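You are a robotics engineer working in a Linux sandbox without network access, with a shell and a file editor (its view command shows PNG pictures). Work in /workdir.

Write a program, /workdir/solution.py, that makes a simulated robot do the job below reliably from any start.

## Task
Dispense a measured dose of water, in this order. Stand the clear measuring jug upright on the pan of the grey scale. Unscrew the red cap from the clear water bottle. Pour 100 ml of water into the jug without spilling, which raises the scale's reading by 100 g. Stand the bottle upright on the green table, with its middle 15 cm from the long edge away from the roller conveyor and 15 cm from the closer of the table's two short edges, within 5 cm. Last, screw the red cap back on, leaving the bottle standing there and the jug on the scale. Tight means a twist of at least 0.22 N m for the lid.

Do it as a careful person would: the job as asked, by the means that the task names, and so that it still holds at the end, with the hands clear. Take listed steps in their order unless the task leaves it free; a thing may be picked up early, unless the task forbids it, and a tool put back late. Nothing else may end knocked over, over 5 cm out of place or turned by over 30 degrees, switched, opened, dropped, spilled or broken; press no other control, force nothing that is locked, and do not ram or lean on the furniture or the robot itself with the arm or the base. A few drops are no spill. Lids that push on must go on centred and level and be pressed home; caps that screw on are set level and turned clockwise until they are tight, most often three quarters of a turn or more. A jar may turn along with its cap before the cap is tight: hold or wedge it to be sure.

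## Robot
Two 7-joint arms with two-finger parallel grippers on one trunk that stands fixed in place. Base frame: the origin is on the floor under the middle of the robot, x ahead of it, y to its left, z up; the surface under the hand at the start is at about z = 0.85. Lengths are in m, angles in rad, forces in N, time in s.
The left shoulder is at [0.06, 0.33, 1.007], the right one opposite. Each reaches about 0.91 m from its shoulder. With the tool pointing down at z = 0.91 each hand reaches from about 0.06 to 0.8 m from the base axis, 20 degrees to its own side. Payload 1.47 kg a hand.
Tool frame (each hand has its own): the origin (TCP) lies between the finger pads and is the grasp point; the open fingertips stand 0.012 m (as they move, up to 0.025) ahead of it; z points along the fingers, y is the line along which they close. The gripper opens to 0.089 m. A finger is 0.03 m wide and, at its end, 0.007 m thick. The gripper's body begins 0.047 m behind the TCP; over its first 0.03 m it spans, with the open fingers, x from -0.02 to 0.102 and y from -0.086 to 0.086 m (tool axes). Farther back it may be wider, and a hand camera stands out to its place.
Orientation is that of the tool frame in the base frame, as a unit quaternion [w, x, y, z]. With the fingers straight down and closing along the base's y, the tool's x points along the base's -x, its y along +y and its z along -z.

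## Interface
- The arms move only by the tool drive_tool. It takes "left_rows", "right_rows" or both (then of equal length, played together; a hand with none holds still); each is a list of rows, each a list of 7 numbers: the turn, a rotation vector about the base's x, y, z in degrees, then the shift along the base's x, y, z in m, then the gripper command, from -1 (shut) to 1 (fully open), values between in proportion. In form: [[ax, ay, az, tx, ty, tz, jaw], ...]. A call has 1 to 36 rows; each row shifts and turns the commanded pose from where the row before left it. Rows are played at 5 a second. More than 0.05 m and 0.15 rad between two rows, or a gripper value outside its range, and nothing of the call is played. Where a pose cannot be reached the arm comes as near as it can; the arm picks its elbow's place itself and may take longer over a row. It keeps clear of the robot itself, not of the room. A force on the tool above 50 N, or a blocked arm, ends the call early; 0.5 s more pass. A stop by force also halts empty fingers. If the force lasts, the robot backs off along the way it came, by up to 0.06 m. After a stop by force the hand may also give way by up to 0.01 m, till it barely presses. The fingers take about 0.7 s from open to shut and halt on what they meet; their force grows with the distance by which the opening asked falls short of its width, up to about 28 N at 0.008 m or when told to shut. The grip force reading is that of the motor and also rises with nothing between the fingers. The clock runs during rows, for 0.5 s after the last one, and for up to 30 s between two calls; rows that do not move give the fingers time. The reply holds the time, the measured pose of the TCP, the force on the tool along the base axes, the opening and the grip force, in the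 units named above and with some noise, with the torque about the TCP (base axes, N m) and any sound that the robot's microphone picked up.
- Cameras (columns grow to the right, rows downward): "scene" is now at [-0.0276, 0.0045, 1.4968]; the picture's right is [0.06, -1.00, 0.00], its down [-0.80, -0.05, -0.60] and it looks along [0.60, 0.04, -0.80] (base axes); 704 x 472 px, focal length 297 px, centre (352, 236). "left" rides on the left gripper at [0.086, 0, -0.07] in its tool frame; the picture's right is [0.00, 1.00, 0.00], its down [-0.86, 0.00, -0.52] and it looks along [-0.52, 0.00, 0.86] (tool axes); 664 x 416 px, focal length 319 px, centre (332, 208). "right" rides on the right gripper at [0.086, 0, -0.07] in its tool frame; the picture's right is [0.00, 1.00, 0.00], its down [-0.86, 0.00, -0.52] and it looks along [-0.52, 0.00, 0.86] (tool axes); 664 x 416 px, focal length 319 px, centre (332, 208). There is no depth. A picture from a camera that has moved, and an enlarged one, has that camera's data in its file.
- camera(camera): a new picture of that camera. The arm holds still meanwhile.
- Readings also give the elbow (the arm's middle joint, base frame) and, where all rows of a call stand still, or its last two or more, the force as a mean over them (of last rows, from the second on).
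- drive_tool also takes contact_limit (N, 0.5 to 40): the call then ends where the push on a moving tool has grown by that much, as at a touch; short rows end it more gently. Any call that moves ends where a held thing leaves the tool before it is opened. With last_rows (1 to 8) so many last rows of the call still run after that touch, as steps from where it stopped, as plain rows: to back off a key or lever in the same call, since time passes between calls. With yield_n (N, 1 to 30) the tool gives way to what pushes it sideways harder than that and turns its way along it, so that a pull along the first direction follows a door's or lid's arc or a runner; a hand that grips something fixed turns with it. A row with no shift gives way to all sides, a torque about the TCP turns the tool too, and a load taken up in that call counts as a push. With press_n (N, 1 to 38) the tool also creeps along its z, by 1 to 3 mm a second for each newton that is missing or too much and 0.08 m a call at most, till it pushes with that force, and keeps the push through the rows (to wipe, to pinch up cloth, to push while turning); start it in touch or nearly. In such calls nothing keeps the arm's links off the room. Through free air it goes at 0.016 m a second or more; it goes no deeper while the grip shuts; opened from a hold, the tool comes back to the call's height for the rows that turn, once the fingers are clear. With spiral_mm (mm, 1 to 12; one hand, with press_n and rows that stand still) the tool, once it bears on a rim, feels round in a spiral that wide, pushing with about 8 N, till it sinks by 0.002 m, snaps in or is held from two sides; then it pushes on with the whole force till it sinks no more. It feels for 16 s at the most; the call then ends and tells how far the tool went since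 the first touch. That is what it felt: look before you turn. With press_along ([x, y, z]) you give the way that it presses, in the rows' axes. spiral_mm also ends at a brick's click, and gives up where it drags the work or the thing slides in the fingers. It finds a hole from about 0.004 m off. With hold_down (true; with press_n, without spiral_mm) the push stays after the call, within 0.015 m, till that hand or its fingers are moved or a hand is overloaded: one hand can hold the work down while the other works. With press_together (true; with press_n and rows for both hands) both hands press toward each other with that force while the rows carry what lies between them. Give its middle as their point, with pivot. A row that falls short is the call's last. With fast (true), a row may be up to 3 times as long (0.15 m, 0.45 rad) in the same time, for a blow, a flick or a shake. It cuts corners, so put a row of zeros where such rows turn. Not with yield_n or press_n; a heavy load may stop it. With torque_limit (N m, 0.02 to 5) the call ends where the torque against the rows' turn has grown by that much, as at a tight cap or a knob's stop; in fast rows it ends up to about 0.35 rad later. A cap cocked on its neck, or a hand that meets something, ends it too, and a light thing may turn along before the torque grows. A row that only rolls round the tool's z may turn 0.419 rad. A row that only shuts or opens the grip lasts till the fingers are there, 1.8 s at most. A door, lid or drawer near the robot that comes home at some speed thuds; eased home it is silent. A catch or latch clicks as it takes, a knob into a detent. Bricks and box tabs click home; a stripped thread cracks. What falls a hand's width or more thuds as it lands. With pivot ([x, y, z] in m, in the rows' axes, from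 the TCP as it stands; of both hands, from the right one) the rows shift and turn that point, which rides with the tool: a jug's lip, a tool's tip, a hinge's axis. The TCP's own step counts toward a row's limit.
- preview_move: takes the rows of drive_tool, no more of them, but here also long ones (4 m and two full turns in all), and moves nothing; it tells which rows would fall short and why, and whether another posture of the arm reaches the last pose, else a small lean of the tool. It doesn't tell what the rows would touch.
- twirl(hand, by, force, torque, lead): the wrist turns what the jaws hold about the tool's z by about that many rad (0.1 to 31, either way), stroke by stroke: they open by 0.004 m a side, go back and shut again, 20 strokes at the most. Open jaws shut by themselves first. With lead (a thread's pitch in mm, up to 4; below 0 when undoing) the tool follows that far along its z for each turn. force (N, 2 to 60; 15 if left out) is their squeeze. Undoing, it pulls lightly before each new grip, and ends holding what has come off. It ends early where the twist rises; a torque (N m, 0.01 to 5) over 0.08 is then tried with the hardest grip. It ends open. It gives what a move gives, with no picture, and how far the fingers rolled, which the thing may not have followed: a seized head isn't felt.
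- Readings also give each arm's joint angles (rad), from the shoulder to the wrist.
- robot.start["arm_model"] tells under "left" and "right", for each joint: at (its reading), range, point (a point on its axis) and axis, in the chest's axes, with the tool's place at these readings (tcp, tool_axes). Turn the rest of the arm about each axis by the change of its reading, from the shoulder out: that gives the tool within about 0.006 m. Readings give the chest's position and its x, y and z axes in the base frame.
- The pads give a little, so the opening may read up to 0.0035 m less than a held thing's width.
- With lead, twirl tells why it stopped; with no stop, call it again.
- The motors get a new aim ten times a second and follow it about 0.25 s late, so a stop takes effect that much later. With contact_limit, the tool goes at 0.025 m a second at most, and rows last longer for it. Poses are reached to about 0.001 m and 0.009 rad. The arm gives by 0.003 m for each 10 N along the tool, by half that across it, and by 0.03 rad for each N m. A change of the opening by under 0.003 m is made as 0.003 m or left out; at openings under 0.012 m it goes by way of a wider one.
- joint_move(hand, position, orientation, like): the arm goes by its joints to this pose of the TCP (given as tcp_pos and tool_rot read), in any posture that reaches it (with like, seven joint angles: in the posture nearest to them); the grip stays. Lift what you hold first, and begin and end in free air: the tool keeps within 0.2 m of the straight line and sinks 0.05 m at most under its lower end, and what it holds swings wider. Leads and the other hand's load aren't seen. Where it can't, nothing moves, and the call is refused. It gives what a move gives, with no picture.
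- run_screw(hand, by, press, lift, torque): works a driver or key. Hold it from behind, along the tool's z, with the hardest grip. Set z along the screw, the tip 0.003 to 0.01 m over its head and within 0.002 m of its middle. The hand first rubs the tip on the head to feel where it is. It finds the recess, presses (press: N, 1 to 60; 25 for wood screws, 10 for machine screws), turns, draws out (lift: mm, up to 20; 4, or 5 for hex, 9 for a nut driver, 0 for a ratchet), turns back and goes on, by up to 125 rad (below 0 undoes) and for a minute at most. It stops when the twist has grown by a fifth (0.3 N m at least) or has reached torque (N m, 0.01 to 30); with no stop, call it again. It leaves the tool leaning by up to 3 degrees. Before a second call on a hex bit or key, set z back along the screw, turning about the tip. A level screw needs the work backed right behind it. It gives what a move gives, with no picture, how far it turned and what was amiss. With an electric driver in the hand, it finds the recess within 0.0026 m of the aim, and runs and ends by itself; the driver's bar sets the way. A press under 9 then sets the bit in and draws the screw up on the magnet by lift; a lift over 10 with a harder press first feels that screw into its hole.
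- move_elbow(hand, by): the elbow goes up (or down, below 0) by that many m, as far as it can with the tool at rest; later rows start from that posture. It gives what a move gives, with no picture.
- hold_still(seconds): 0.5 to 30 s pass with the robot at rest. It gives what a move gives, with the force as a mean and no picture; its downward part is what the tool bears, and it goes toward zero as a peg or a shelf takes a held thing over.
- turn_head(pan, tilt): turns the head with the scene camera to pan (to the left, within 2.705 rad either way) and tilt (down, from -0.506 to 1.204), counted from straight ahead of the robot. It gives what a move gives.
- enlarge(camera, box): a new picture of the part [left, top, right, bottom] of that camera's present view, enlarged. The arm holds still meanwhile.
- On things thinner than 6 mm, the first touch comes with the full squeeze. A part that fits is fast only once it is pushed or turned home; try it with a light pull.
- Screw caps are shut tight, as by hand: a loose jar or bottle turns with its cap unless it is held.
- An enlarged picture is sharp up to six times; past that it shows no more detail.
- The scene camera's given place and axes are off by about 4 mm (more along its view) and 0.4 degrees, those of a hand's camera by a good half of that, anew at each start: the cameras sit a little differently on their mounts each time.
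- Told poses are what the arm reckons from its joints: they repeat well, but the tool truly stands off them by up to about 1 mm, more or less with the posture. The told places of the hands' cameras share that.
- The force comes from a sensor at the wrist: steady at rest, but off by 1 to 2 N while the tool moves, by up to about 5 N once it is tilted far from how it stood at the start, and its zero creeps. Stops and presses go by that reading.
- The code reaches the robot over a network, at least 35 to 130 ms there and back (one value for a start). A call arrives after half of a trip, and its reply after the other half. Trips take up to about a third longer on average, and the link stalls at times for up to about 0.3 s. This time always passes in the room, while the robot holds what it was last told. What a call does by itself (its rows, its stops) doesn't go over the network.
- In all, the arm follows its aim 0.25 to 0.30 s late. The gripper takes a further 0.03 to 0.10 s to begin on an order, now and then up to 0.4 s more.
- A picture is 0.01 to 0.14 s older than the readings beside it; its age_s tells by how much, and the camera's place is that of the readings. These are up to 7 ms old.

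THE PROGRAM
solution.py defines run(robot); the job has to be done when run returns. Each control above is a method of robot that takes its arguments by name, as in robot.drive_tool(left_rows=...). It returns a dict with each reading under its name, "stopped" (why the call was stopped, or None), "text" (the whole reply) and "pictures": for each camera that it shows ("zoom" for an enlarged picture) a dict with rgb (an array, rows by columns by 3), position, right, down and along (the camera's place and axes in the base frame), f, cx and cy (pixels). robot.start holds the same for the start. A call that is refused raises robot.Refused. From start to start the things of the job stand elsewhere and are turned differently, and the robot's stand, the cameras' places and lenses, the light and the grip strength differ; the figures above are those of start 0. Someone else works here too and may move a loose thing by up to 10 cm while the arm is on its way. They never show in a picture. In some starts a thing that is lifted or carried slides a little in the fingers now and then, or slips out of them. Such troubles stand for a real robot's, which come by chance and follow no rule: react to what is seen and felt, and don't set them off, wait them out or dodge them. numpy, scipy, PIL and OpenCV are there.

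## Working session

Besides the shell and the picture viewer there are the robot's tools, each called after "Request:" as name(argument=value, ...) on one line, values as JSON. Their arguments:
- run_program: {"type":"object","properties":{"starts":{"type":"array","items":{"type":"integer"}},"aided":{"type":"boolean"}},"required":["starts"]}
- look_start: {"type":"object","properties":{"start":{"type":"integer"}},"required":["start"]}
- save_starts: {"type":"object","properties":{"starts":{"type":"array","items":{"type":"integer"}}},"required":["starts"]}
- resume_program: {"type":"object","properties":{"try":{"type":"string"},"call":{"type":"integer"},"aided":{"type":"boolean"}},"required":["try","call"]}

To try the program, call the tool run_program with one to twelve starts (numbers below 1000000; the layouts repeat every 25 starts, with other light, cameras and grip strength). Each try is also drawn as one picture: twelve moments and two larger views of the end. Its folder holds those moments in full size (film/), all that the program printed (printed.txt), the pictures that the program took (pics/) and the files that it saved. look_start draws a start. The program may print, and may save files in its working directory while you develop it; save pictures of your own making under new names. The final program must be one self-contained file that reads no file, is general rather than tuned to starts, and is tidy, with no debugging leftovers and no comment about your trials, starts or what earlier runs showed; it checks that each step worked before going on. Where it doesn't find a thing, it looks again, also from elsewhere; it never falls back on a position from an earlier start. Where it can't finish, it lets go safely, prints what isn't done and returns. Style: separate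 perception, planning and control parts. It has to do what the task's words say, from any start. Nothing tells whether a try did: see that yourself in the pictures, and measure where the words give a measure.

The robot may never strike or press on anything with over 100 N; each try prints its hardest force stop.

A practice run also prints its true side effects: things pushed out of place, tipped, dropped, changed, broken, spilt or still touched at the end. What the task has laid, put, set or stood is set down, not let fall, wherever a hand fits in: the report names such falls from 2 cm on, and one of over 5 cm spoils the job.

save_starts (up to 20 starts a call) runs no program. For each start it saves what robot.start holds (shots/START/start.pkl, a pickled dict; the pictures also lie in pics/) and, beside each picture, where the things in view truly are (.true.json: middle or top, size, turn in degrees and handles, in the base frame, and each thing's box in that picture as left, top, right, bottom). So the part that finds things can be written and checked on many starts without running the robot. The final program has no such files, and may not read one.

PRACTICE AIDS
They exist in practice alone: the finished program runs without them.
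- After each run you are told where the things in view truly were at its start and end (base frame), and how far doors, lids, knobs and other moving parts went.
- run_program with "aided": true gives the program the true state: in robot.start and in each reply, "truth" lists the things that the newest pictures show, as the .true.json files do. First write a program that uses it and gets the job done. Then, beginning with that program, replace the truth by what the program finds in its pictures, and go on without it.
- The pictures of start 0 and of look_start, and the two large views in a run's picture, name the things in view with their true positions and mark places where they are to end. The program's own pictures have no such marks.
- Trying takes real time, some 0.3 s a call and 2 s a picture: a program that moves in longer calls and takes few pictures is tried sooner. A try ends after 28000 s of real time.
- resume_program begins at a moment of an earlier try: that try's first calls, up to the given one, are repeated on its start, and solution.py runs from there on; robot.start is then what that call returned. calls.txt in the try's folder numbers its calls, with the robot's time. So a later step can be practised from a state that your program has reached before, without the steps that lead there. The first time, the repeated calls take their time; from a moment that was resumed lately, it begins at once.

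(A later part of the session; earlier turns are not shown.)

```bash
cd /workdir; cat dev/parts/10_perception.py dev/parts/11_red.py
```

```text
# ======================================================================================
# Perception
# ======================================================================================

TABLE_COLOUR = np.array([118.0, 134.0, 125.0])      # what white balance makes of it


class View:
    """A picture with its camera, white-balanced by the given channel gains."""

    def __init__(self, picture, gains=(1.0, 1.0, 1.0)):
        self.rgb = np.asarray(picture["rgb"], np.float32) * np.float32(gains)
        self.position = np.array(picture["position"], float)
        self.axes = np.array([picture["right"], picture["down"], picture["along"]], float)
        self.f = float(picture["f"])
        self.centre = np.array([picture["cx"], picture["cy"]], float) - 0.5
        self.size = np.array(self.rgb.shape[1::-1])
        self._edge_fields = {}

    def moved(self, motion):
        """The same camera after a rigid motion, to tell where things will appear."""
        view = copy.copy(self)
        view.position, view.axes = motion.apply(self.position), self.axes @ motion.R.T
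        return view

    def depth(self, points):
        return (np.asarray(points) - self.position) @ self.axes[2]

    def project(self, points):
        local = (np.asarray(points) - self.position) @ self.axes.T
        return self.centre + self.f * local[..., :2] / np.maximum(local[..., 2:], 1e-3)

    def shows(self, points, margin=0):
        pixels = self.project(points)
        return np.all((pixels >= margin) & (pixels < self.size - margin), axis=-1)

    def ray(self, pixel):
        """The direction through a pixel, scaled to unit depth."""
        return self.axes[2] + ((np.asarray(pixel) - self.centre) / self.f) @ self.axes[:2]

    def on_level(self, pixel, z):
        ray = self.ray(pixel)
        return self.position + ray * (z - self.position[2]) / ray[..., 2:]

    def sample(self, image, points):
        """The image's values at a two-dimensional array of points; zero outside."""
        return cv2.remap(image, self.project(points).astype(np.float32), None,
                         cv2.INTER_LINEAR)

    def edge_field(self, spread):
        """Edge directions as doubled-angle vectors, alike for faint and strong edges."""
        if spread not in self._edge_fields:
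            grey = cv2.GaussianBlur(np.sqrt(self.rgb.mean(axis=2) + 20.0), (0, 0), 0.8)
            gx, gy = cv2.Sobel(grey, -1, 1, 0), cv2.Sobel(grey, -1, 0, 1)
            tensor = np.dstack([gy * gy - gx * gx, -2 * gx * gy, gx * gx + gy * gy])
            tensor = cv2.GaussianBlur(tensor, (0, 0), 1.0)
            grain = np.percentile(tensor[..., 2], 30) + 1e-4
            field = tensor[..., :2] / (tensor[..., 2:] + 8.0 * grain)
            self._edge_fields[spread] = cv2.GaussianBlur(field, (0, 0), spread)
        return self._edge_fields[spread]


def level_grid(x_range, y_range, step, z):
    x, y = np.meshgrid(np.arange(*x_range, step), np.arange(*y_range, step), indexing="ij")
    return np.dstack([x, y, np.full_like(x, z)])


def white_balance(view):
    """Channel gains that give the table in front of the robot its known colour."""
    grid = level_grid((0.35, 0.65), (-0.3, 0.4), 0.01, TABLE_Z)
    colours = view.sample(view.rgb, grid)[view.shows(grid, 2)]
    if len(colours) < 100:
        return np.ones(3)
    gains = TABLE_COLOUR / np.maximum(np.median(colours, axis=0), 1.0)
    return gains / gains.mean()


def climb(score, start, steps, halvings=4):
    """Pattern search for a maximum; score takes one row of parameters per candidate."""
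    best, steps = np.array(start, float), np.array(steps, float)
    moves = np.array(list(itertools.product((0, -1, 1), repeat=len(best))))
    moves = moves[np.abs(moves).sum(axis=1) <= 3]
    for _ in range(60):
        values = score(best + moves * steps)
        choice = int(np.argmax(values))
        best += moves[choice] * steps
        if choice == 0:
            steps, halvings = steps / 2, halvings - 1
            if halvings < 0:
                break
    return best, float(values[choice])


# ---- The table -----------------------------------------------------------------------

def find_table(view):
    """The frame at the table's near right corner: x into the table, y along its front."""
    grid = level_grid((0.1, 0.75), (-0.8, 0.6), 0.003, TABLE_Z)
    colours = cv2.GaussianBlur(view.sample(view.rgb, grid), (0, 0), 1.0)
    green = (2 * colours[..., 1] - colours[..., 0] - colours[..., 2]) / (colours.sum(2) + 1)
    mask = ((green > 0.02) & (green < 0.15) & (colours[..., 1] > 50)).astype(np.uint8)
    mask = cv2.morphologyEx(mask, cv2.MORPH_OPEN, np.ones((7, 7), np.uint8))
    count, labels, stats, _ = cv2.connectedComponentsWithStats(mask)
    if count < 2 or stats[1:, cv2.CC_STAT_AREA].max() < 0.15 / 0.003 ** 2:
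        return None
    top = labels == 1 + np.argmax(stats[1:, cv2.CC_STAT_AREA])
    soft = cv2.GaussianBlur(top.astype(np.float32), (0, 0), 2.0)
    front = np.c_[np.zeros(60), np.linspace(0.01, 0.7, 60)]
    end = np.c_[np.linspace(0.01, 0.38, 40), np.zeros(40)]
    inward = np.r_[np.tile([0.006, 0.0], (60, 1)), np.tile([0.0, 0.006], (40, 1))]

    def contrast(corners):
        cos, sin = np.cos(corners[:, 2:]), np.sin(corners[:, 2:])
        total = 0.0
        for side in (1, -1):
            x, y = (np.r_[front, end] + side * inward).T
            cells = np.dstack([corners[:, 1:2] + sin * x + cos * y - grid[0, 0, 1],
                               corners[:, 0:1] + cos * x - sin * y - grid[0, 0, 0]]) / 0.003
            total = total + side * cv2.remap(soft, np.float32(cells), None, cv2.INTER_LINEAR)
        return total.mean(axis=1)

    guess = np.percentile(grid[top][:, :2], 0.5, axis=0)
    corner, quality = climb(contrast, [*guess, 0.0], [0.008, 0.008, 0.02])
    # The front face is green too, so the border seen there is that face's lower edge.
    corner[0] += TABLE_THICKNESS * (corner[0] - view.position[0]) / (view.position[2] - TABLE_Z)
    return standing(corner, TABLE_Z, corner[2]) if quality > 0.35 else None


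# ---- Outlines: the jug and the scale -------------------------------------------------

def curve(points, closed=False):
    """Points of a curve with its tangents."""
    points = np.asarray(points, float)
    if closed:
        return points, unit(np.roll(points, -1, axis=0) - np.roll(points, 1, axis=0))
    return points, unit(np.gradient(points, axis=0))


def circle(radius, z, count, centre=(0.0, 0.0)):
    angles = np.linspace(0.0, 2 * np.pi, count, endpoint=False)
    return np.c_[centre[0] + radius * np.cos(angles), centre[1] + radius * np.sin(angles),
                 np.full(count, z)]


def rounded_rectangle(centre, size, corner, count):
    half = np.array(size[:2]) / 2 - corner
    arc = np.linspace(0.0, np.pi / 2, 8)
    path = np.concatenate([
        half * signs + corner * np.c_[np.cos(arc + k * np.pi / 2), np.sin(arc + k * np.pi / 2)]
        for k, signs in enumerate([(1, 1), (-1, 1), (-1, -1), (1, -1), (1, 1)])])[:33]
    length = np.r_[0.0, np.cumsum(np.linalg.norm(np.diff(path, axis=0), axis=1))]
    at = np.linspace(0.0, length[-1], count, endpoint=False)
    return centre + np.c_[np.interp(at, length, path[:, 0]), np.interp(at, length, path[:, 1]),
                          np.zeros(count)]


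class Outline:
    """Fixed curves of a thing, in its own frame."""

    def __init__(self, curves):
        self.points = np.concatenate([points for points, _ in curves])
        self.tangents = np.concatenate([tangents for _, tangents in curves])

    def seen_from(self, cameras):
        """Points and tangents for each camera place; a zero tangent means no edge."""
        shape = (len(cameras),) + self.points.shape
        return np.broadcast_to(self.points, shape), np.broadcast_to(self.tangents, shape)


class JugOutline(Outline):
    """Rim, floor and flanks of the jug; in detail also the spout and the handle."""

    HANDLE = np.array([(0.064, 0.131), (0.072, 0.131), (0.080, 0.130), (0.088, 0.127),
                       (0.094, 0.120)] + [(HANDLE_REACH, z) for z in
                                          np.linspace(0.111, 0.042, 11)])
    HANDLE_WIDTH, HANDLE_THICKNESS = 0.022, 0.009

    def __init__(self, detailed):
        count = 72 if detailed else 24
        radius = JUG_RIM_RADIUS
        if detailed:
            off_spout = np.linspace(-np.pi, np.pi, count, endpoint=False)
            radius = radius + 0.0135 * np.exp(-(np.abs(off_spout) / 0.33) ** 1.6)
        super().__init__([curve(circle(radius, JUG_HEIGHT, count), closed=True),
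                          curve(circle(0.0455, 0.006, count * 2 // 3), closed=True)])
        self.flank_heights = np.linspace(0.012, 0.13, count // 4)
        self.handle = curve(np.insert(self.HANDLE, 1, 0.0, axis=1)) if detailed else None

    def seen_from(self, cameras):
        parts = [super().seen_from(cameras)] + [self._flank(cameras, side) for side in (1, -1)]
        if self.handle:
            parts += [self._handle_edge(cameras, side) for side in (1, -1)]
        return tuple(np.concatenate(arrays, axis=1) for arrays in zip(*parts))

    def _flank(self, cameras, side):
        ratio = ((JUG_FOOT_RADIUS + JUG_FLARE * cameras[:, 2])
                 / np.hypot(cameras[:, 0], cameras[:, 1]))
        angle = np.arctan2(cameras[:, 1], cameras[:, 0]) + side * np.arccos(np.clip(ratio, -1, 1))
        outward = np.c_[np.cos(angle), np.sin(angle), np.zeros_like(angle)][:, None]
        slope = UP + JUG_FLARE * outward
        points = JUG_FOOT_RADIUS * outward + self.flank_heights[:, None] * slope
        return points, np.broadcast_to(slope * (np.abs(ratio) < 1)[:, None, None], points.shape)

    def _handle_edge(self, cameras, side):
        middle, along = self.handle
        wide = np.array([0.0, self.HANDLE_WIDTH / 2, 0.0])
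        thick = np.cross(along, [0.0, self.HANDLE_THICKNESS / 2, 0.0])
        across = np.cross(along, cameras[:, None] - middle)
        a, b = (across @ wide)[..., None], (across * thick).sum(axis=2, keepdims=True)
        points = middle + side * (a * wide + b * thick) / (np.hypot(a, b) + 1e-12)
        return points, np.broadcast_to(along, points.shape)


def scale_outline(count):
    top = np.array([0.0, 0.0, SCALE_SIZE[2]])
    return Outline([curve(points, closed=True) for points in (
        rounded_rectangle(top, SCALE_SIZE, 0.022, count),
        rounded_rectangle(np.array(DISPLAY_CENTRE), DISPLAY_SIZE, 0.001, count // 3),
        circle(BUTTON_RADIUS, BUTTON_CENTRE[2], count // 8, BUTTON_CENTRE))])


JUG_ROUGH, JUG_DETAILED = JugOutline(False), JugOutline(True)
SCALE_ROUGH, SCALE_DETAILED = scale_outline(40), scale_outline(120)


def outline_match(views, outline, places, rotations, slack):
    """How well the edges in the views follow an outline, from -1 to 1, for many poses.

    slack is the misplacement, in m, that the match should still respond to.
    """
    total = np.zeros(len(places))
    for view in views:
        distance = max(float(view.depth(places.mean(axis=0))), 0.15)
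        field = view.edge_field(max(0.5, round(2 * slack * view.f / distance) / 2))
        for first in range(0, len(places), 2000):
            part = slice(first, first + 2000)
            offset, rotation = places[part] - view.position, rotations[part]
            points, tangents = outline.seen_from(-np.einsum("ni,nij->nj", offset, rotation))
            to_camera = np.float32(rotation.transpose(0, 2, 1) @ view.axes.T)
            points = np.float32(points) @ to_camera + np.float32(offset @ view.axes.T)[:, None]
            tangents = np.float32(tangents) @ to_camera
            flat = points[..., :2] / np.maximum(points[..., 2:], 1e-3)
            du, dv = np.moveaxis(tangents[..., :2] - flat * tangents[..., 2:], 2, 0)
            seen = cv2.remap(field, flat * np.float32(view.f) + np.float32(view.centre), None,
                             cv2.INTER_LINEAR)
            agreement = seen[..., 0] * (du * du - dv * dv) + seen[..., 1] * 2 * du * dv
            total[part] += (agreement / (du * du + dv * dv + 1e-6)).mean(axis=1)
    return total / len(views)


def rest_poses(rest, rows):
    """Poses of a thing that rests as given, shifted and turned by rows of x, y, yaw."""
    rotations = Rotation.from_rotvec(rows[:, 2:3] * UP).as_matrix()
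    return rotations @ rest.p + rows * [1.0, 1.0, 0.0], rotations @ rest.R


def fit_resting(views, outline, rest, start, slacks):
    """Refine x, y and yaw with ever less slack; gives them and their match."""
    for slack in slacks:
        start, quality = climb(
            lambda rows: outline_match(views, outline, *rest_poses(rest, rows), slack),
            start, [slack, slack, slack / 0.06], halvings=2)
    return start, quality


def rough_places(views, outline, rest, area, step, yaws, count):
    """The best few distinct rows of x, y, yaw for an outline within a rectangle."""
    rows = np.stack(np.meshgrid(np.arange(*area[0], step), np.arange(*area[1], step), yaws),
                    axis=-1).reshape(-1, 3)
    values = outline_match(views, outline, *rest_poses(rest, rows), step / 2)
    chosen = []
    for _ in range(count):
        row = rows[np.argmax(values)]
        chosen.append(row)
        values[(np.hypot(*(rows - row)[:, :2].T) < 2.5 * step)
               & (np.abs(wrap(rows[:, 2] - row[2])) < 0.4)] = -1.0
    return chosen


@dataclass
class Sighting:
    pose: Pose
    quality: float


def best_sighting(views, outline, starts):
    """Fit an outline from each pair of a resting pose and x, y, yaw; keep the best."""
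    fits = [(rest, *fit_resting(views, outline, rest, row, (0.003,))) for rest, row in starts]
    fits = [(rest, *fit_resting(views, outline, rest, row, (0.0015, 0.0007)))
            for rest, row, _ in sorted(fits, key=lambda fit: -fit[2])[:3]]
    rest, row, quality = max(fits, key=lambda fit: fit[2])
    return Sighting(standing(row, 0.0, row[2]) @ rest, quality)


def square_around(place, half):
    return (place[0] - half, place[0] + half), (place[1] - half, place[1] + half)


def find_scale(views, area):
    rest = standing((0.0, 0.0), TABLE_Z)
    yaws = np.radians(np.arange(0, 360, 7.5))
    rows = rough_places(views, SCALE_ROUGH, rest, area, 0.008, yaws, 8)
    return best_sighting(views, SCALE_DETAILED, [(rest, row) for row in rows])


def find_upright_jug(views, area, z):
    rest = standing((0.0, 0.0), z)
    yaws = np.radians(np.arange(0, 360, 6.0))
    starts = []
    for row in rough_places(views, JUG_ROUGH, rest, area, 0.004, [0.0], 5):
        row, _ = fit_resting(views, JUG_ROUGH, rest, row, (0.002,))
        rows = np.c_[np.tile(row[:2], (len(yaws), 1)), yaws]
        values = outline_match(views, JUG_DETAILED, *rest_poses(rest, rows), 0.0015)
        starts.append((rest, rows[np.argmax(values)]))
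    return best_sighting(views, JUG_DETAILED, starts)


def lying_rest(side):
    """The jug on its flank with its mouth towards +x, rolled onto the handle at one side."""
    flank = turn((0.0, 1.0, 0.0), np.pi / 2 - np.arctan(JUG_FLARE))
    return Pose(np.array([-JUG_HEIGHT / 2, 0.0, TABLE_Z + JUG_FOOT_RADIUS]),
                flank @ turn(UP, side * np.radians(63.0)))


def find_lying_jug(views, area):
    yaws = np.radians(np.arange(0, 360, 7.5))
    rows = rough_places(views, JUG_ROUGH, lying_rest(1), area, 0.008, yaws, 8)
    return best_sighting(views, JUG_DETAILED,
                         [(lying_rest(side), row) for row in rows for side in (1, -1)])



def refind_jug(views, jug, reach):
    """The jug within reach of where it was, resting as it did."""
    area = square_around(jug.apply(JUG_HEIGHT / 2 * UP), reach)
    return find_upright_jug(views, area, jug.p[2]) if jug.tilt < 0.5 else find_lying_jug(views, area)


def refit_pinched_jug(views, jug, pinch):
    """The jug after the closing fingers may have swung it round the pinch."""
    rest = jug.shifted(-pinch * [1.0, 1.0, 0.0])
    starts = [(rest, np.r_[pinch[:2], swing]) for swing in np.radians([-12, -6, 0, 6, 12])]
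    return best_sighting(views, JUG_DETAILED, starts)

# ---- Red parts: the cap, and the band that it leaves on the neck ---------------------

def turned_shape(profile):
    """Points all over a shape of revolution, from its pairs of height and radius."""
    return np.concatenate([circle(radius, z, 72) for z, radius in profile])


CAP_SHAPE = turned_shape(CAP_PROFILE)
BAND_SHAPE = turned_shape(BAND_PROFILE)
CAPPED_SHAPE = np.r_[CAP_SHAPE + CAP_SEAT * UP, BAND_SHAPE]
COMPASS = circle(1.0, 0.0, 48)[:, :2]


def red_patches(view):
    """The pixels of each connected red patch, without the dim glow that it casts."""
    r, g, b = cv2.GaussianBlur(view.rgb, (0, 0), 0.7).transpose(2, 0, 1)
    excess = r - np.maximum(g, b) - np.abs(g - b)
    mask = (excess > 0.17 * (r + 25.0)).astype(np.uint8)
    count, labels, stats, _ = cv2.connectedComponentsWithStats(mask)
    patches = []
    for label in range(1, count):
        left, top, width, height, area = stats[label]
        if area >= 8:
            rows, columns = np.nonzero(labels[top:top + height, left:left + width] == label)
            strength = excess[rows + top, columns + left]
            pixels = np.c_[columns + left, rows + top].astype(float)
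            patches.append(pixels[strength > 0.5 * np.median(strength)])
    return patches


def pixels_near(view, patches, point, reach):
    """All patches whose middle lies within reach, in m, of a point's place in the view."""
    limit = reach * view.f / max(float(view.depth(point)), 0.02)
    near = [patch for patch in patches
            if np.linalg.norm(patch.mean(axis=0) - view.project(point)) < limit]
    return np.concatenate(near + [np.zeros((0, 2))])


def fit_silhouette(view, pixels, points_of, start, directions=COMPASS):
    """Fit a convex shape to a patch, by how far both reach in each direction.

    points_of gives the shape's points for some parameters.  Returns the parameters, or
    None where the patch doesn't have that shape.
    """
    metres = float(view.depth(points_of(start).mean(axis=0))) / view.f
    if len(pixels) < 20 or metres * view.f < 0.04:
        return None
    reach = (pixels @ directions.T).max(axis=0) + 0.3

    def misfit(values):
        return ((view.project(points_of(values)) @ directions.T).max(axis=0) - reach) * metres

    tolerance = 0.0005 + 0.6 * metres
    start = least_squares(misfit, start, x_scale="jac", max_nfev=20).x
    result = least_squares(misfit, start, loss="cauchy", f_scale=tolerance / 2, x_scale="jac",
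                           max_nfev=40)
    return result.x if np.percentile(np.abs(result.fun), 70) < tolerance else None


def fit_upright(view, pixels, shape, z, directions=COMPASS):
    """Where an upright shape stands if its origin is at height z; None if it doesn't."""
    middle = shape.mean(axis=0)
    guess = view.on_level(pixels.mean(axis=0), z + middle[2]) - middle
    origin = fit_silhouette(view, pixels, lambda place: shape + place, guess, directions)
    if origin is None:
        return None
    on_level = view.on_level(view.project(origin + middle), z + middle[2])
    size_ratio = view.depth(origin + middle) / view.depth(on_level)
    return on_level - middle if abs(size_ratio - 1.0) < 0.15 else None


def inside(area, place):
    return area[0][0] < place[0] < area[0][1] and area[1][0] < place[1] < area[1][1]


def find_capped_bottle(view, area):
    """The foot of the closed bottle, found by its cap; None if that isn't seen."""
    patches = red_patches(view)
    for patch in sorted(patches, key=len, reverse=True)[:12]:
        middle = view.on_level(patch.mean(axis=0), TABLE_Z + CAP_SEAT + CAP_LENGTH / 2)
        if view.depth(middle) > 0.04 and inside(area, middle):
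            pixels = pixels_near(view, patches, middle, 0.024)
            foot = fit_upright(view, pixels, CAPPED_SHAPE, TABLE_Z)
            if foot is not None:
                return foot
    return None


def find_open_bottle(view, foot, reach):
    """The foot of the open bottle, near the given one, found by the band on its neck."""
    middle = foot + BAND_SHAPE.mean(axis=0)
    solid = (0.022 * view.f / float(view.depth(middle))) ** 2
    thin = [patch for patch in red_patches(view) if len(patch) < solid]
    pixels = pixels_near(view, thin, middle, reach)
    if len(pixels) < 20:
        return None
    downward = unit(view.project(middle - 0.01 * UP) - view.project(middle))
    unhidden = COMPASS[COMPASS @ downward > -0.15]
    return fit_upright(view, pixels, BAND_SHAPE, foot[2], unhidden)


def cap_in_tool(shift_x, shift_z, pitch):
    """A gripped cap's frame in the tool's: upside down, and free in the pads' plane."""
    rotation = turn((0.0, 1.0, 0.0), np.pi + pitch)
    return Pose(np.array([shift_x, 0.0, shift_z]), rotation)


def find_held_cap(view, tool, expected):
    """The values for cap_in_tool that the hand's own camera shows; None for no cap."""
    middle = (tool @ cap_in_tool(*expected)).apply(CAP_SHAPE.mean(axis=0))
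    limit = 0.025 * view.f / float(view.depth(middle))
    near = [patch for patch in red_patches(view)
            if np.linalg.norm(patch.mean(axis=0) - view.project(middle)) < limit]
    if not near:
        return None

    def points_of(values):
        held = cap_in_tool(*values[:3]).shifted([0.0, values[3], 0.0])
        return (tool @ held).apply(CAP_SHAPE)

    values = fit_silhouette(view, max(near, key=len), points_of, np.r_[expected, 0.0])
    return None if values is None else values[:3]
```

```bash
cd /workdir; for s in 3 5 7 9; do echo "#### $s"; cat runs/015_start$s/printed.txt; grep -n -m40 -E "^==|truth|find_|refit" runs/015_start$s/log.txt | cut -c1-170; done
```

```text
#### 3
Trying again: the jug has been moved.
Trying again: the jug has been moved.
Trying again: the jug has been moved.
Trying again: the jug has been moved.
Trying again: the jug has been moved.
Stopped: the jug has been moved. Not done: stand the jug on the scale; unscrew the cap; pour the water; stand the bottle in its place; screw the cap on; clear the hands.
1:== survey
8:      truth measuring jug [0.497, 0.176, 0.898] 137.0 86
9:      truth kitchen scale pan [0.65, 0.002, 0.868] 180.0 None
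10:      truth deionised water bottle [0.441, -0.013, 0.971] -136.0 0
12:    find_table -> P([ 0.2911 -0.35    0.85  ] yaw -1 tilt 0)
14:    find_scale -> S(P([0.6606 0.0179 0.85  ] yaw 88 tilt 0) q=0.70)
16:    find_scale -> S(P([0.6616 0.0183 0.85  ] yaw 89 tilt 0) q=0.75)
18:    find_capped_bottle -> [ 0.4482 -0.0141  0.85  ]
20:    find_upright_jug -> S(P([0.8074 0.2813 0.85  ] yaw 18 tilt 0) q=0.33)
21:    find_lying_jug -> S(P([0.5674 0.2188 0.8985] yaw 137 tilt 86) q=0.55)
23:    find_lying_jug -> S(P([0.5672 0.2195 0.8985] yaw 137 tilt 86) q=0.59)
24:== place_jug
25:== move_jug
30:      truth lid [0.441, -0.013, 1.085] -136.0 0
31:    find_capped_bottle -> None
34:    find_lying_jug -> S(P([0.525  0.2739 0.8985] yaw -14 tilt 86) q=0.15)
35:== exception in move_jug Setback('the jug has been moved')
36:== clear_up
37:== withdraw
38:== withdraw
42:    find_scale -> S(P([0.6616 0.0183 0.85  ] yaw 89 tilt 0) q=0.75)
44:    find_capped_bottle -> [ 0.4482 -0.0141  0.85  ]
46:    find_lying_jug -> S(P([0.5672 0.2195 0.8985] yaw 137 tilt 86) q=0.58)
47:== move_jug
52:    find_capped_bottle -> None
55:    find_lying_jug -> S(P([0.5223 0.2733 0.8985] yaw -9 tilt 86) q=0.14)
56:== exception in move_jug Setback('the jug has been moved')
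57:== clear_up
58:== withdraw
59:== withdraw
63:    find_scale -> S(P([0.6616 0.0183 0.85  ] yaw 89 tilt 0) q=0.75)
65:    find_capped_bottle -> [ 0.4482 -0.0141  0.85  ]
67:    find_lying_jug -> S(P([0.5673 0.2195 0.8985] yaw 137 tilt 86) q=0.59)
68:== move_jug
73:    find_capped_bottle -> None
76:    find_lying_jug -> S(P([0.5225 0.274  0.8985] yaw -13 tilt 86) q=0.14)
77:== exception in move_jug Setback('the jug has been moved')
78:== clear_up
79:== withdraw
80:== withdraw
#### 5
Trying again: the jug has been moved.
Poured 99 g.
All steps are done.
1:== survey
8:      truth measuring jug [0.38, 0.174, 0.922] 24.0 0
9:      truth kitchen scale pan [0.65, 0.002, 0.868] 180.0 None
10:      truth deionised water bottle [0.458, -0.206, 0.971] 74.0 0
11:      truth lid [0.458, -0.206, 1.085] 74.0 0
13:    find_table -> P([ 0.2916 -0.344   0.85  ] yaw 0 tilt 0)
15:    find_scale -> S(P([0.6482 0.0181 0.85  ] yaw 89 tilt 0) q=0.77)
17:    find_scale -> S(P([0.6451 0.0169 0.85  ] yaw 89 tilt 0) q=0.78)
19:    find_capped_bottle -> [ 0.4537 -0.2023  0.85  ]
21:    find_upright_jug -> S(P([0.3673 0.1656 0.85  ] yaw 23 tilt 0) q=0.77)
22:    find_lying_jug -> S(P([0.6096 0.0574 0.8985] yaw -6 tilt 86) q=0.35)
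24:    find_upright_jug -> S(P([0.3678 0.1654 0.85  ] yaw 23 tilt 0) q=0.80)
25:== place_jug
26:== move_jug
31:    find_capped_bottle -> [ 0.4544 -0.2023  0.85  ]
34:    find_upright_jug -> S(P([0.3622 0.174  0.85  ] yaw 22 tilt 0) q=0.70)
37:      truth measuring jug [0.423, 0.122, 0.922] 24.0 0
38:    find_upright_jug -> S(P([0.4108 0.1207 0.85  ] yaw 25 tilt 0) q=0.38)
39:== exception in move_jug Setback('the jug has been moved')
40:== clear_up
41:== withdraw
45:== withdraw
47:      truth measuring jug [0.428, 0.116, 0.922] 24.0 0
48:    find_scale -> S(P([0.6452 0.0168 0.85  ] yaw 89 tilt 0) q=0.75)
50:    find_capped_bottle -> [ 0.4537 -0.2023  0.85  ]
52:    find_upright_jug -> S(P([0.3342 0.1916 0.85  ] yaw -17 tilt 0) q=0.15)
54:    find_upright_jug -> S(P([0.4134 0.1081 0.85  ] yaw 23 tilt 0) q=0.73)
55:    find_lying_jug -> S(P([ 0.4471 -0.0865  0.8985] yaw 6 tilt 86) q=0.42)
57:    find_upright_jug -> S(P([0.4141 0.1084 0.85  ] yaw 23 tilt 0) q=0.77)
58:== move_jug
63:    find_capped_bottle -> [ 0.4543 -0.2023  0.85  ]
66:    find_upright_jug -> S(P([0.4091 0.1162 0.85  ] yaw 23 tilt 0) q=0.66)
69:    find_upright_jug -> S(P([0.4155 0.1127 0.85  ] yaw 12 tilt 0) q=0.61)
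74:      truth measuring jug [0.434, 0.116, 0.923] 18.0 1
76:    refit_pinched_jug -> S(P([0.4189 0.1104 0.85  ] yaw 18 tilt 0) q=0.49)
78:== lower
81:== withdraw
86:      truth measuring jug [0.662, 0.004, 0.94] 14.0 0
87:    find_scale -> S(P([0.645  0.0169 0.85  ] yaw 89 tilt 0) q=0.74)
89:    find_upright_jug -> S(P([0.6424 0.     0.868 ] yaw 14 tilt 0) q=0.70)
#### 7
Trying again: the jug has been moved.
Trying again: the fingers met the jug's rim.
Poured 103 g.
All steps are done.
1:== survey
8:      truth measuring jug [0.582, 0.245, 0.922] -95.0 0
9:      truth kitchen scale pan [0.65, 0.002, 0.868] 180.0 None
10:      truth deionised water bottle [0.474, -0.086, 0.971] 178.0 0
12:    find_table -> P([ 0.2947 -0.356   0.85  ] yaw 0 tilt 0)
14:    find_scale -> S(P([0.6525 0.0158 0.85  ] yaw 90 tilt 0) q=0.64)
16:    find_scale -> S(P([0.6504 0.0155 0.85  ] yaw 91 tilt 0) q=0.71)
18:    find_capped_bottle -> [ 0.4765 -0.0883  0.85  ]
20:    find_upright_jug -> S(P([0.5842 0.2557 0.85  ] yaw -96 tilt 0) q=0.65)
21:    find_lying_jug -> S(P([0.5287 0.23   0.8985] yaw -62 tilt 86) q=0.37)
23:    find_upright_jug -> S(P([0.5826 0.2558 0.85  ] yaw -97 tilt 0) q=0.63)
24:== place_jug
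25:== move_jug
30:      truth lid [0.474, -0.086, 1.085] 178.0 0
31:    find_capped_bottle -> [ 0.4767 -0.0884  0.85  ]
34:    find_upright_jug -> S(P([0.5825 0.2608 0.85  ] yaw -95 tilt 0) q=0.58)
37:      truth measuring jug [0.536, 0.208, 0.922] -93.0 0
38:    find_upright_jug -> S(P([0.5381 0.2237 0.85  ] yaw -85 tilt 0) q=0.48)
39:== exception in move_jug Setback('the jug has been moved')
40:== clear_up
41:== withdraw
42:== withdraw
47:      truth measuring jug [0.527, 0.2, 0.922] -93.0 0
48:    find_scale -> S(P([0.6503 0.0157 0.85  ] yaw 90 tilt 0) q=0.71)
50:    find_capped_bottle -> [ 0.4765 -0.0883  0.85  ]
52:    find_upright_jug -> S(P([0.5272 0.2109 0.85  ] yaw -95 tilt 0) q=0.71)
53:== move_jug
58:    find_capped_bottle -> [ 0.477  -0.0886  0.85  ]
61:    find_upright_jug -> S(P([0.5264 0.2136 0.85  ] yaw -94 tilt 0) q=0.65)
64:    find_upright_jug -> S(P([0.5256 0.2142 0.85  ] yaw -55 tilt 0) q=0.62)
67:== exception in move_jug Setback("the fingers met the jug's rim")
68:== clear_up
69:== withdraw
70:== withdraw
75:      truth measuring jug [0.526, 0.2, 0.922] -93.0 0
76:    find_scale -> S(P([0.6502 0.0156 0.85  ] yaw 90 tilt 0) q=0.71)
78:    find_capped_bottle -> [ 0.4765 -0.0883  0.85  ]
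80:    find_upright_jug -> S(P([0.5271 0.2104 0.85  ] yaw -92 tilt 0) q=0.73)
81:== move_jug
86:    find_capped_bottle -> [ 0.4769 -0.0886  0.85  ]
#### 9
Trying again: the jug has been moved.
Poured 99 g.
All steps are done.
1:== survey
8:      truth measuring jug [0.414, 0.249, 0.922] -140.0 0
9:      truth kitchen scale pan [0.65, 0.002, 0.868] 180.0 None
10:      truth deionised water bottle [0.452, 0.013, 0.971] 45.0 0
12:    find_table -> P([ 0.2947 -0.349   0.85  ] yaw 0 tilt 0)
14:    find_scale -> S(P([0.6514 0.0205 0.85  ] yaw 89 tilt 0) q=0.66)
16:    find_scale -> S(P([0.6497 0.0206 0.85  ] yaw 90 tilt 0) q=0.68)
18:    find_capped_bottle -> [0.4525 0.0139 0.85  ]
20:    find_upright_jug -> S(P([0.4246 0.2568 0.85  ] yaw -139 tilt 0) q=0.74)
21:    find_lying_jug -> S(P([0.477  0.2116 0.8985] yaw -163 tilt 86) q=0.39)
23:    find_upright_jug -> S(P([0.4246 0.2571 0.85  ] yaw -139 tilt 0) q=0.77)
24:== place_jug
25:== move_jug
30:      truth lid [0.452, 0.013, 1.085] 45.0 0
31:    find_capped_bottle -> [0.4523 0.0137 0.85  ]
34:    find_upright_jug -> S(P([0.4252 0.2563 0.85  ] yaw -127 tilt 0) q=0.66)
37:      truth measuring jug [0.399, 0.19, 0.923] -139.0 0
38:    find_upright_jug -> S(P([0.4116 0.2111 0.85  ] yaw -133 tilt 0) q=0.51)
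39:== exception in move_jug Setback('the jug has been moved')
40:== clear_up
41:== withdraw
42:== withdraw
47:      truth measuring jug [0.39, 0.154, 0.922] -139.0 0
48:    find_scale -> S(P([0.6498 0.0207 0.85  ] yaw 90 tilt 0) q=0.68)
50:    find_capped_bottle -> [0.4524 0.0138 0.85  ]
52:    find_upright_jug -> S(P([0.4045 0.2773 0.85  ] yaw -129 tilt 0) q=0.15)
54:    find_upright_jug -> S(P([0.4003 0.1623 0.85  ] yaw -139 tilt 0) q=0.79)
55:    find_lying_jug -> S(P([ 0.4479 -0.0302  0.8985] yaw -175 tilt 86) q=0.36)
57:    find_upright_jug -> S(P([0.4008 0.1627 0.85  ] yaw -139 tilt 0) q=0.83)
58:== move_jug
63:    find_capped_bottle -> [0.4526 0.0138 0.85  ]
66:    find_upright_jug -> S(P([0.3991 0.1614 0.85  ] yaw -139 tilt 0) q=0.50)
69:    find_upright_jug -> S(P([0.3986 0.1615 0.85  ] yaw -139 tilt 0) q=0.64)
74:      truth measuring jug [0.389, 0.155, 0.923] -139.0 1
76:    refit_pinched_jug -> S(P([0.4009 0.1637 0.85  ] yaw -139 tilt 0) q=0.26)
79:== lower
82:== withdraw
87:      truth measuring jug [0.637, 0.003, 0.94] -178.0 0
88:    find_scale -> S(P([0.6494 0.0206 0.85  ] yaw 90 tilt 0) q=0.63)
90:    find_upright_jug -> S(P([0.65   0.0042 0.868 ] yaw -165 tilt 0) q=0.55)
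```

```bash
cd /workdir; ls runs/015_start3/pics | head -20; sed -n 24,36p runs/015_start3/log.txt | cut -c1-250; cat dev/ld.py; cat dev/mont.py; tail -22 runs/015_start4/log.txt | cut -c1-250
```

```text
000_left.json
000_left.png
000_right.json
000_right.png
000_scene.json
000_scene.png
008_scene.json
008_scene.png
009_scene.json
009_scene.png
010_scene.json
010_scene.png
011_zoom.json
011_zoom.png
012_scene.json
012_scene.png
013_zoom.json
013_zoom.png
014_zoom.json
014_zoom.png
== place_jug
== move_jug
13 t=21.0 joint_move hand=left | [0.4018, 0.1323, 1.2393] q[-0.8, 0.5, 2.3, 2.3, -1.8, 2.3, 1.3] F[-0.5, 0.3, 0.9] T[-0.07, 0.12, -0.1] w0.0888
14 t=22.1 hold_still seconds=0.5 L F[-0.3, 0.4, 0.7] T[-0.07, 0.1, -0.09] R F[0.0, 0.1, -0.1]
15 t=23.8 drive_tool left_rows=3 | [0.402, 0.1321, 1.2383] q[-0.8, 0.5, 2.3, 2.3, -1.8, 2.3, 1.3] F[-0.4, 0.3, 0.6] T[-0.06, 0.08, -0.08] w0.0416
16 t=None camera camera=scene
      truth lid [0.441, -0.013, 1.085] -136.0 0
    find_capped_bottle -> None
17 t=24.8 drive_tool left_rows=1 | [0.4006, 0.1321, 1.2394] q[-0.8, 0.6, 2.3, 2.3, -1.8, 2.3, 1.3] F[-0.7, 0.4, 0.6] T[-0.06, 0.06, -0.12] w0.0416
18 t=None camera camera=left
    find_lying_jug -> S(P([0.525  0.2739 0.8985] yaw -14 tilt 86) q=0.15)
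== exception in move_jug Setback('the jug has been moved')
== clear_up
import glob, json, cv2, numpy as np, time, sys, os
np.set_printoptions(precision=4,suppress=True,linewidth=170)
for f in sorted(glob.glob('/workdir/dev/parts/*.py')): exec(compile(open(f).read(),f,'exec'),globals())
def pic(path):
    d=json.load(open(path[:-4]+'.json')); d['rgb']=cv2.imread(path)[:,:,::-1].copy(); return d
def save(im,name='t'): cv2.imwrite(f'/workdir/pics/{name}.png',np.ascontiguousarray(np.clip(im,0,255).astype(np.uint8)[:,:,::-1]))
def draw(view,outline,pose,im=None,col=(255,255,0),k=1):
    im=np.clip(view.rgb,0,255).astype(np.uint8).copy() if im is None else im
    if k!=1: im=cv2.resize(im,None,fx=k,fy=k,interpolation=cv2.INTER_CUBIC)
    P,T=outline.seen_from(pose.inverse().apply(view.position)[None])
    for u,v in (view.project(pose.apply(P[0]))+0.5)*k-0.5: cv2.circle(im,(int(round(u)),int(round(v))),1,col,-1)
    return im
def tile(ims,cols):
    H=max(i.shape[0] for i in ims);W=max(i.shape[1] for i in ims)
    M=np.zeros((H*((len(ims)+cols-1)//cols),W*cols,3),np.uint8)
    for k,i in enumerate(ims): M[(k//cols)*H:(k//cols)*H+i.shape[0],(k%cols)*W:(k%cols)*W+i.shape[1]]=np.clip(i,0,255)
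    return M
import sys
from PIL import Image
cols=int(sys.argv[1]); sc=float(sys.argv[2]); fs=sys.argv[3:]
ims=[Image.open(f).convert('RGB') for f in fs]
ims=[i.resize((int(i.width*sc),int(i.height*sc)),Image.LANCZOS) if sc!=1 else i for i in ims]
W=max(i.width for i in ims);H=max(i.height for i in ims)
M=Image.new('RGB',(W*cols,H*((len(ims)+cols-1)//cols)))
for k,i in enumerate(ims): M.paste(i,((k%cols)*W,(k//cols)*H))
M.save('/workdir/pics/t.png')
    find_capped_bottle -> [ 0.4918 -0.1035  0.85  ]
17 t=23.7 drive_tool left_rows=1 | [0.4337, 0.2264, 1.1937] q[0.4, -0.4, -0.2, 1.8, 0.0, 1.6, -0.2] F[0.0, -0.2, 0.2] T[0.02, 0.02, 0.0] w0.042
18 t=None camera camera=left
    find_upright_jug -> S(P([0.4142 0.1731 0.85  ] yaw -62 tilt 0) q=0.73)
19 t=25.7 drive_tool left_rows=6 | [0.4334, 0.2258, 1.0311] q[0.4, -0.4, -0.2, 2.3, 0.0, 1.1, -0.2] F[0.1, -0.1, 0.3] T[0.02, 0.01, -0.01] w0.0425
20 t=None camera camera=left
    find_upright_jug -> S(P([0.4142 0.1723 0.85  ] yaw -62 tilt 0) q=0.66)
21 t=26.8 drive_tool left_rows=1 | [0.4382, 0.2273, 1.0206] q[0.4, -0.4, -0.2, 2.3, 0.0, 1.1, -0.3] F[0.3, -0.3, 0.0] T[0.04, 0.04, -0.01] w0.042
22 t=29.6 drive_tool left_rows=11 contact_limit=3.0 | [0.4439, 0.2191, 0.9711] q[0.4, -0.3, -0.2, 2.4, 0.1, 0.9, -0.3] F[0.1, -0.2, 0.5] T[0.03, 0.03, 0.0] w0.042
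23 t=31.4 drive_tool left_rows=4 | [0.4437, 0.2193, 0.9712] q[0.4, -0.3, -0.2, 2.4, 0.1, 0.9, -0.3] F[0.1, 0.2, 0.4] T[0.1, -0.02, 0.0] w0.0059
24 t=None camera camera=left
      truth measuring jug [0.425, 0.158, 0.923] -59.0 0
25 t=None enlarge camera=scene box=[233, 203, 340, 309]
    refit_pinched_jug -> S(P([0.4154 0.1691 0.85  ] yaw -62 tilt 0) q=0.54)
26 t=39.8 drive_tool left_rows=36 | [0.7097, 0.0542, 1.0154] q[0.4, 0.8, -0.1, 0.8, 0.1, 1.4, 0.1] F[0.0, 0.0, -1.1] T[0.11, 0.02, 0.0] w0.0055
== lower
27 t=41.8 drive_tool left_rows=11 contact_limit=3.0 | [0.7087, 0.0538, 0.9973] q[0.4, 0.8, -0.1, 0.9, 0.1, 1.3, 0.1] F[0.0, -0.1, -0.6] T[0.08, 0.11, -0.01] w0.0055 {'stopped': "stopped in row 7 (left hand): the force on the tool changed by as much a
28 t=43.5 drive_tool left_rows=3 | [0.7089, 0.054, 0.9973] q[0.4, 0.8, -0.1, 0.9, 0.1, 1.3, 0.1] F[0.0, -0.1, 0.4] T[0.02, 0.02, 0.0] w0.042
== withdraw
== exception in withdraw JobError('the left hand has no way out')
== exception in move_jug JobError('the left hand has no way out')
== exception in place_jug JobError('the left hand has no way out')
```

```bash
cd /workdir; ls runs/015_start3/pics/*.png | sed -n 8,16p; python dev/mont.py 2 1 runs/015_start3/pics/016_scene.png runs/015_start3/pics/018_left.png runs/015_start3/pics/012_scene.png runs/015_start3/pics/014_zoom.png 2>&1 | tail -1
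```

```text
runs/015_start3/pics/012_scene.png
runs/015_start3/pics/013_zoom.png
runs/015_start3/pics/014_zoom.png
runs/015_start3/pics/019_scene.png
runs/015_start3/pics/021_left.png
runs/015_start3/pics/025_zoom.png
runs/015_start3/pics/026_scene.png
runs/015_start3/pics/027_zoom.png
runs/015_start3/pics/032_scene.png
FileNotFoundError: [Errno 2] No such file or directory: 'runs/015_start3/pics/016_scene.png'
```

```bash
cd /workdir; python dev/mont.py 2 1 runs/015_start3/pics/019_scene.png runs/015_start3/pics/021_left.png runs/015_start3/pics/012_scene.png runs/015_start3/pics/014_zoom.png 2>&1 | tail -1
```

```text
(no output)
```

View /workdir/pics/t.png

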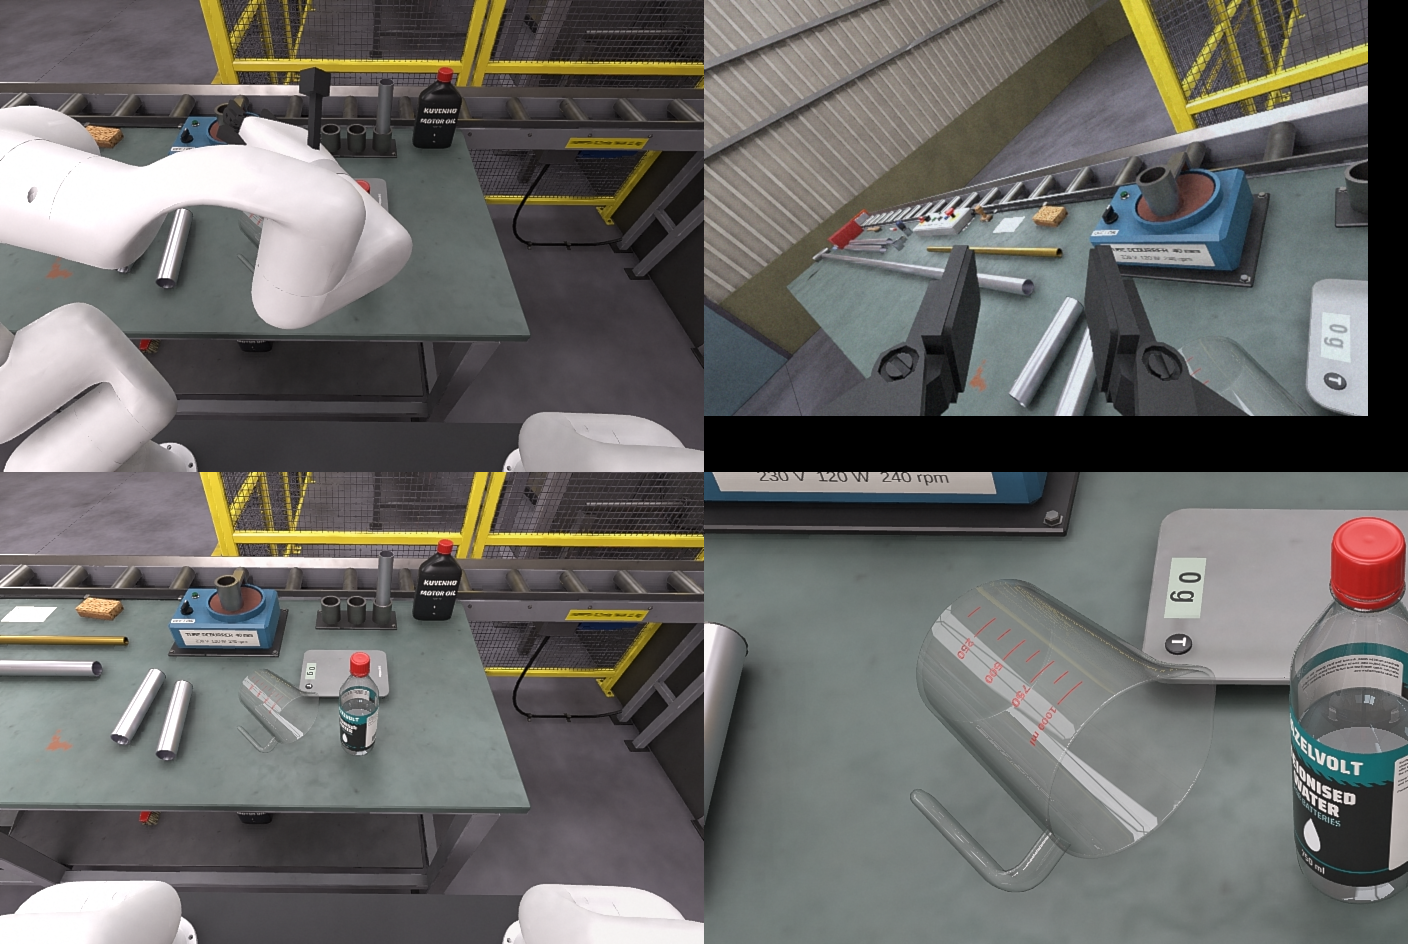

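```bash
cd /workdir; cat dev/layouts.py dev/t11.py dev/resume.py; grep -l preview runs/*/calls.txt | head
```

```text
import pickle
def layout(s):
    T={}
    for f in glob.glob(f'/workdir/shots/{s}/pics/*.true.json')+glob.glob(f'/workdir/shots/{s}/*.true.json'):
        t=json.load(open(f)); t=t.get('things',t) if isinstance(t,dict) else t
        for x in t: T[x['name']]=x
    pan=np.array(T['kitchen scale pan']['top']); j=T['measuring jug']; y=np.radians(j['yaw'])
    sc=Scene(standing(pan-[0.36,0.352,0],TABLE_Z),standing(pan+[0,0.018,0],TABLE_Z,np.pi/2))
    sc.bottle=standing(T['deionised water bottle']['centre'],TABLE_Z)
    if j['tilt']<5: sc.jug=standing(np.array(j['centre'])-0.0155*heading_vector(y),TABLE_Z,y)
    else:
        d='/workdir/runs/011_start3/pics/'; sc.jug=find_lying_jug([View(pic(d+'008_zoom.png'))],square_around(j['centre'],0.05)).pose
    return sc
_d=pickle.load(open('/workdir/shots/0/start.pkl','rb'))
ARMS={h:ArmModel(_d['arm_model'][h],Pose(np.array(_d['chest position']),np.eye(3))) for h in ('left','right')}
exec(open('/workdir/dev/ld.py').read()); exec(open('/workdir/dev/layouts.py').read())
T=np.radians(np.arange(20,110,5.)); print(dict(zip(np.degrees(T).round(),water_kept(T).round())))
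for s in range(25):
    sc=layout(s); t=time.time(); g=plan_jug_grasp(ARMS,sc); t1=time.time()-t
    if g is None: print(s,'no jug plan',t1); continue
    c=jug_delivery(ARMS[g.side],g.approach.last_joints,sc,g.grip); end=c.waypoints[-1]@g.grip.inverse()
    print(s,g.side,'%.1fs cost %.2f'%(t1,g.cost),'az %.0f lean %.0f'%(np.degrees(heading_of(g.grip.p)),180-np.degrees(g.grip.tilt)),'yaw %.0f->%.0f'%(np.degrees(sc.jug.yaw),np.degrees(end.yaw)),g.approach.last_joints.round(1),end=' | ')
    sc.jug=standing(sc.pan,sc.pan[2],end.yaw); t=time.time(); b=plan_bottle_grasp(ARMS['left'],sc)
    if b is None: print('no bottle'); continue
    bot=b.waypoints[-1]@BOTTLE_GRIP.inverse(); p=plan_pour(ARMS['left'],b.last_joints,sc,BOTTLE_GRIP,bot)
    print('h %.0f c %.2f'%(np.degrees(bot.yaw),b.cost),b.last_joints.round(1),p and 'pour %.0f c %.2f'%(np.degrees(p[0]),p[1].cost),len(list(reading_poses(ARMS['right'],sc,np.array([0.086,0,-0.07])))),'%.1fs'%(time.time()-t))

import pickle
def resumed(robot, start):
    real = robot.start
    class Fake:
        def __getattr__(s, n): return getattr(robot, n)
    f = Fake(); f.start = pickle.load(open(f"/workdir/shots/{start}/start.pkl", "rb"))
    job = Job(f); job.rig.readings.update(real); return job
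```

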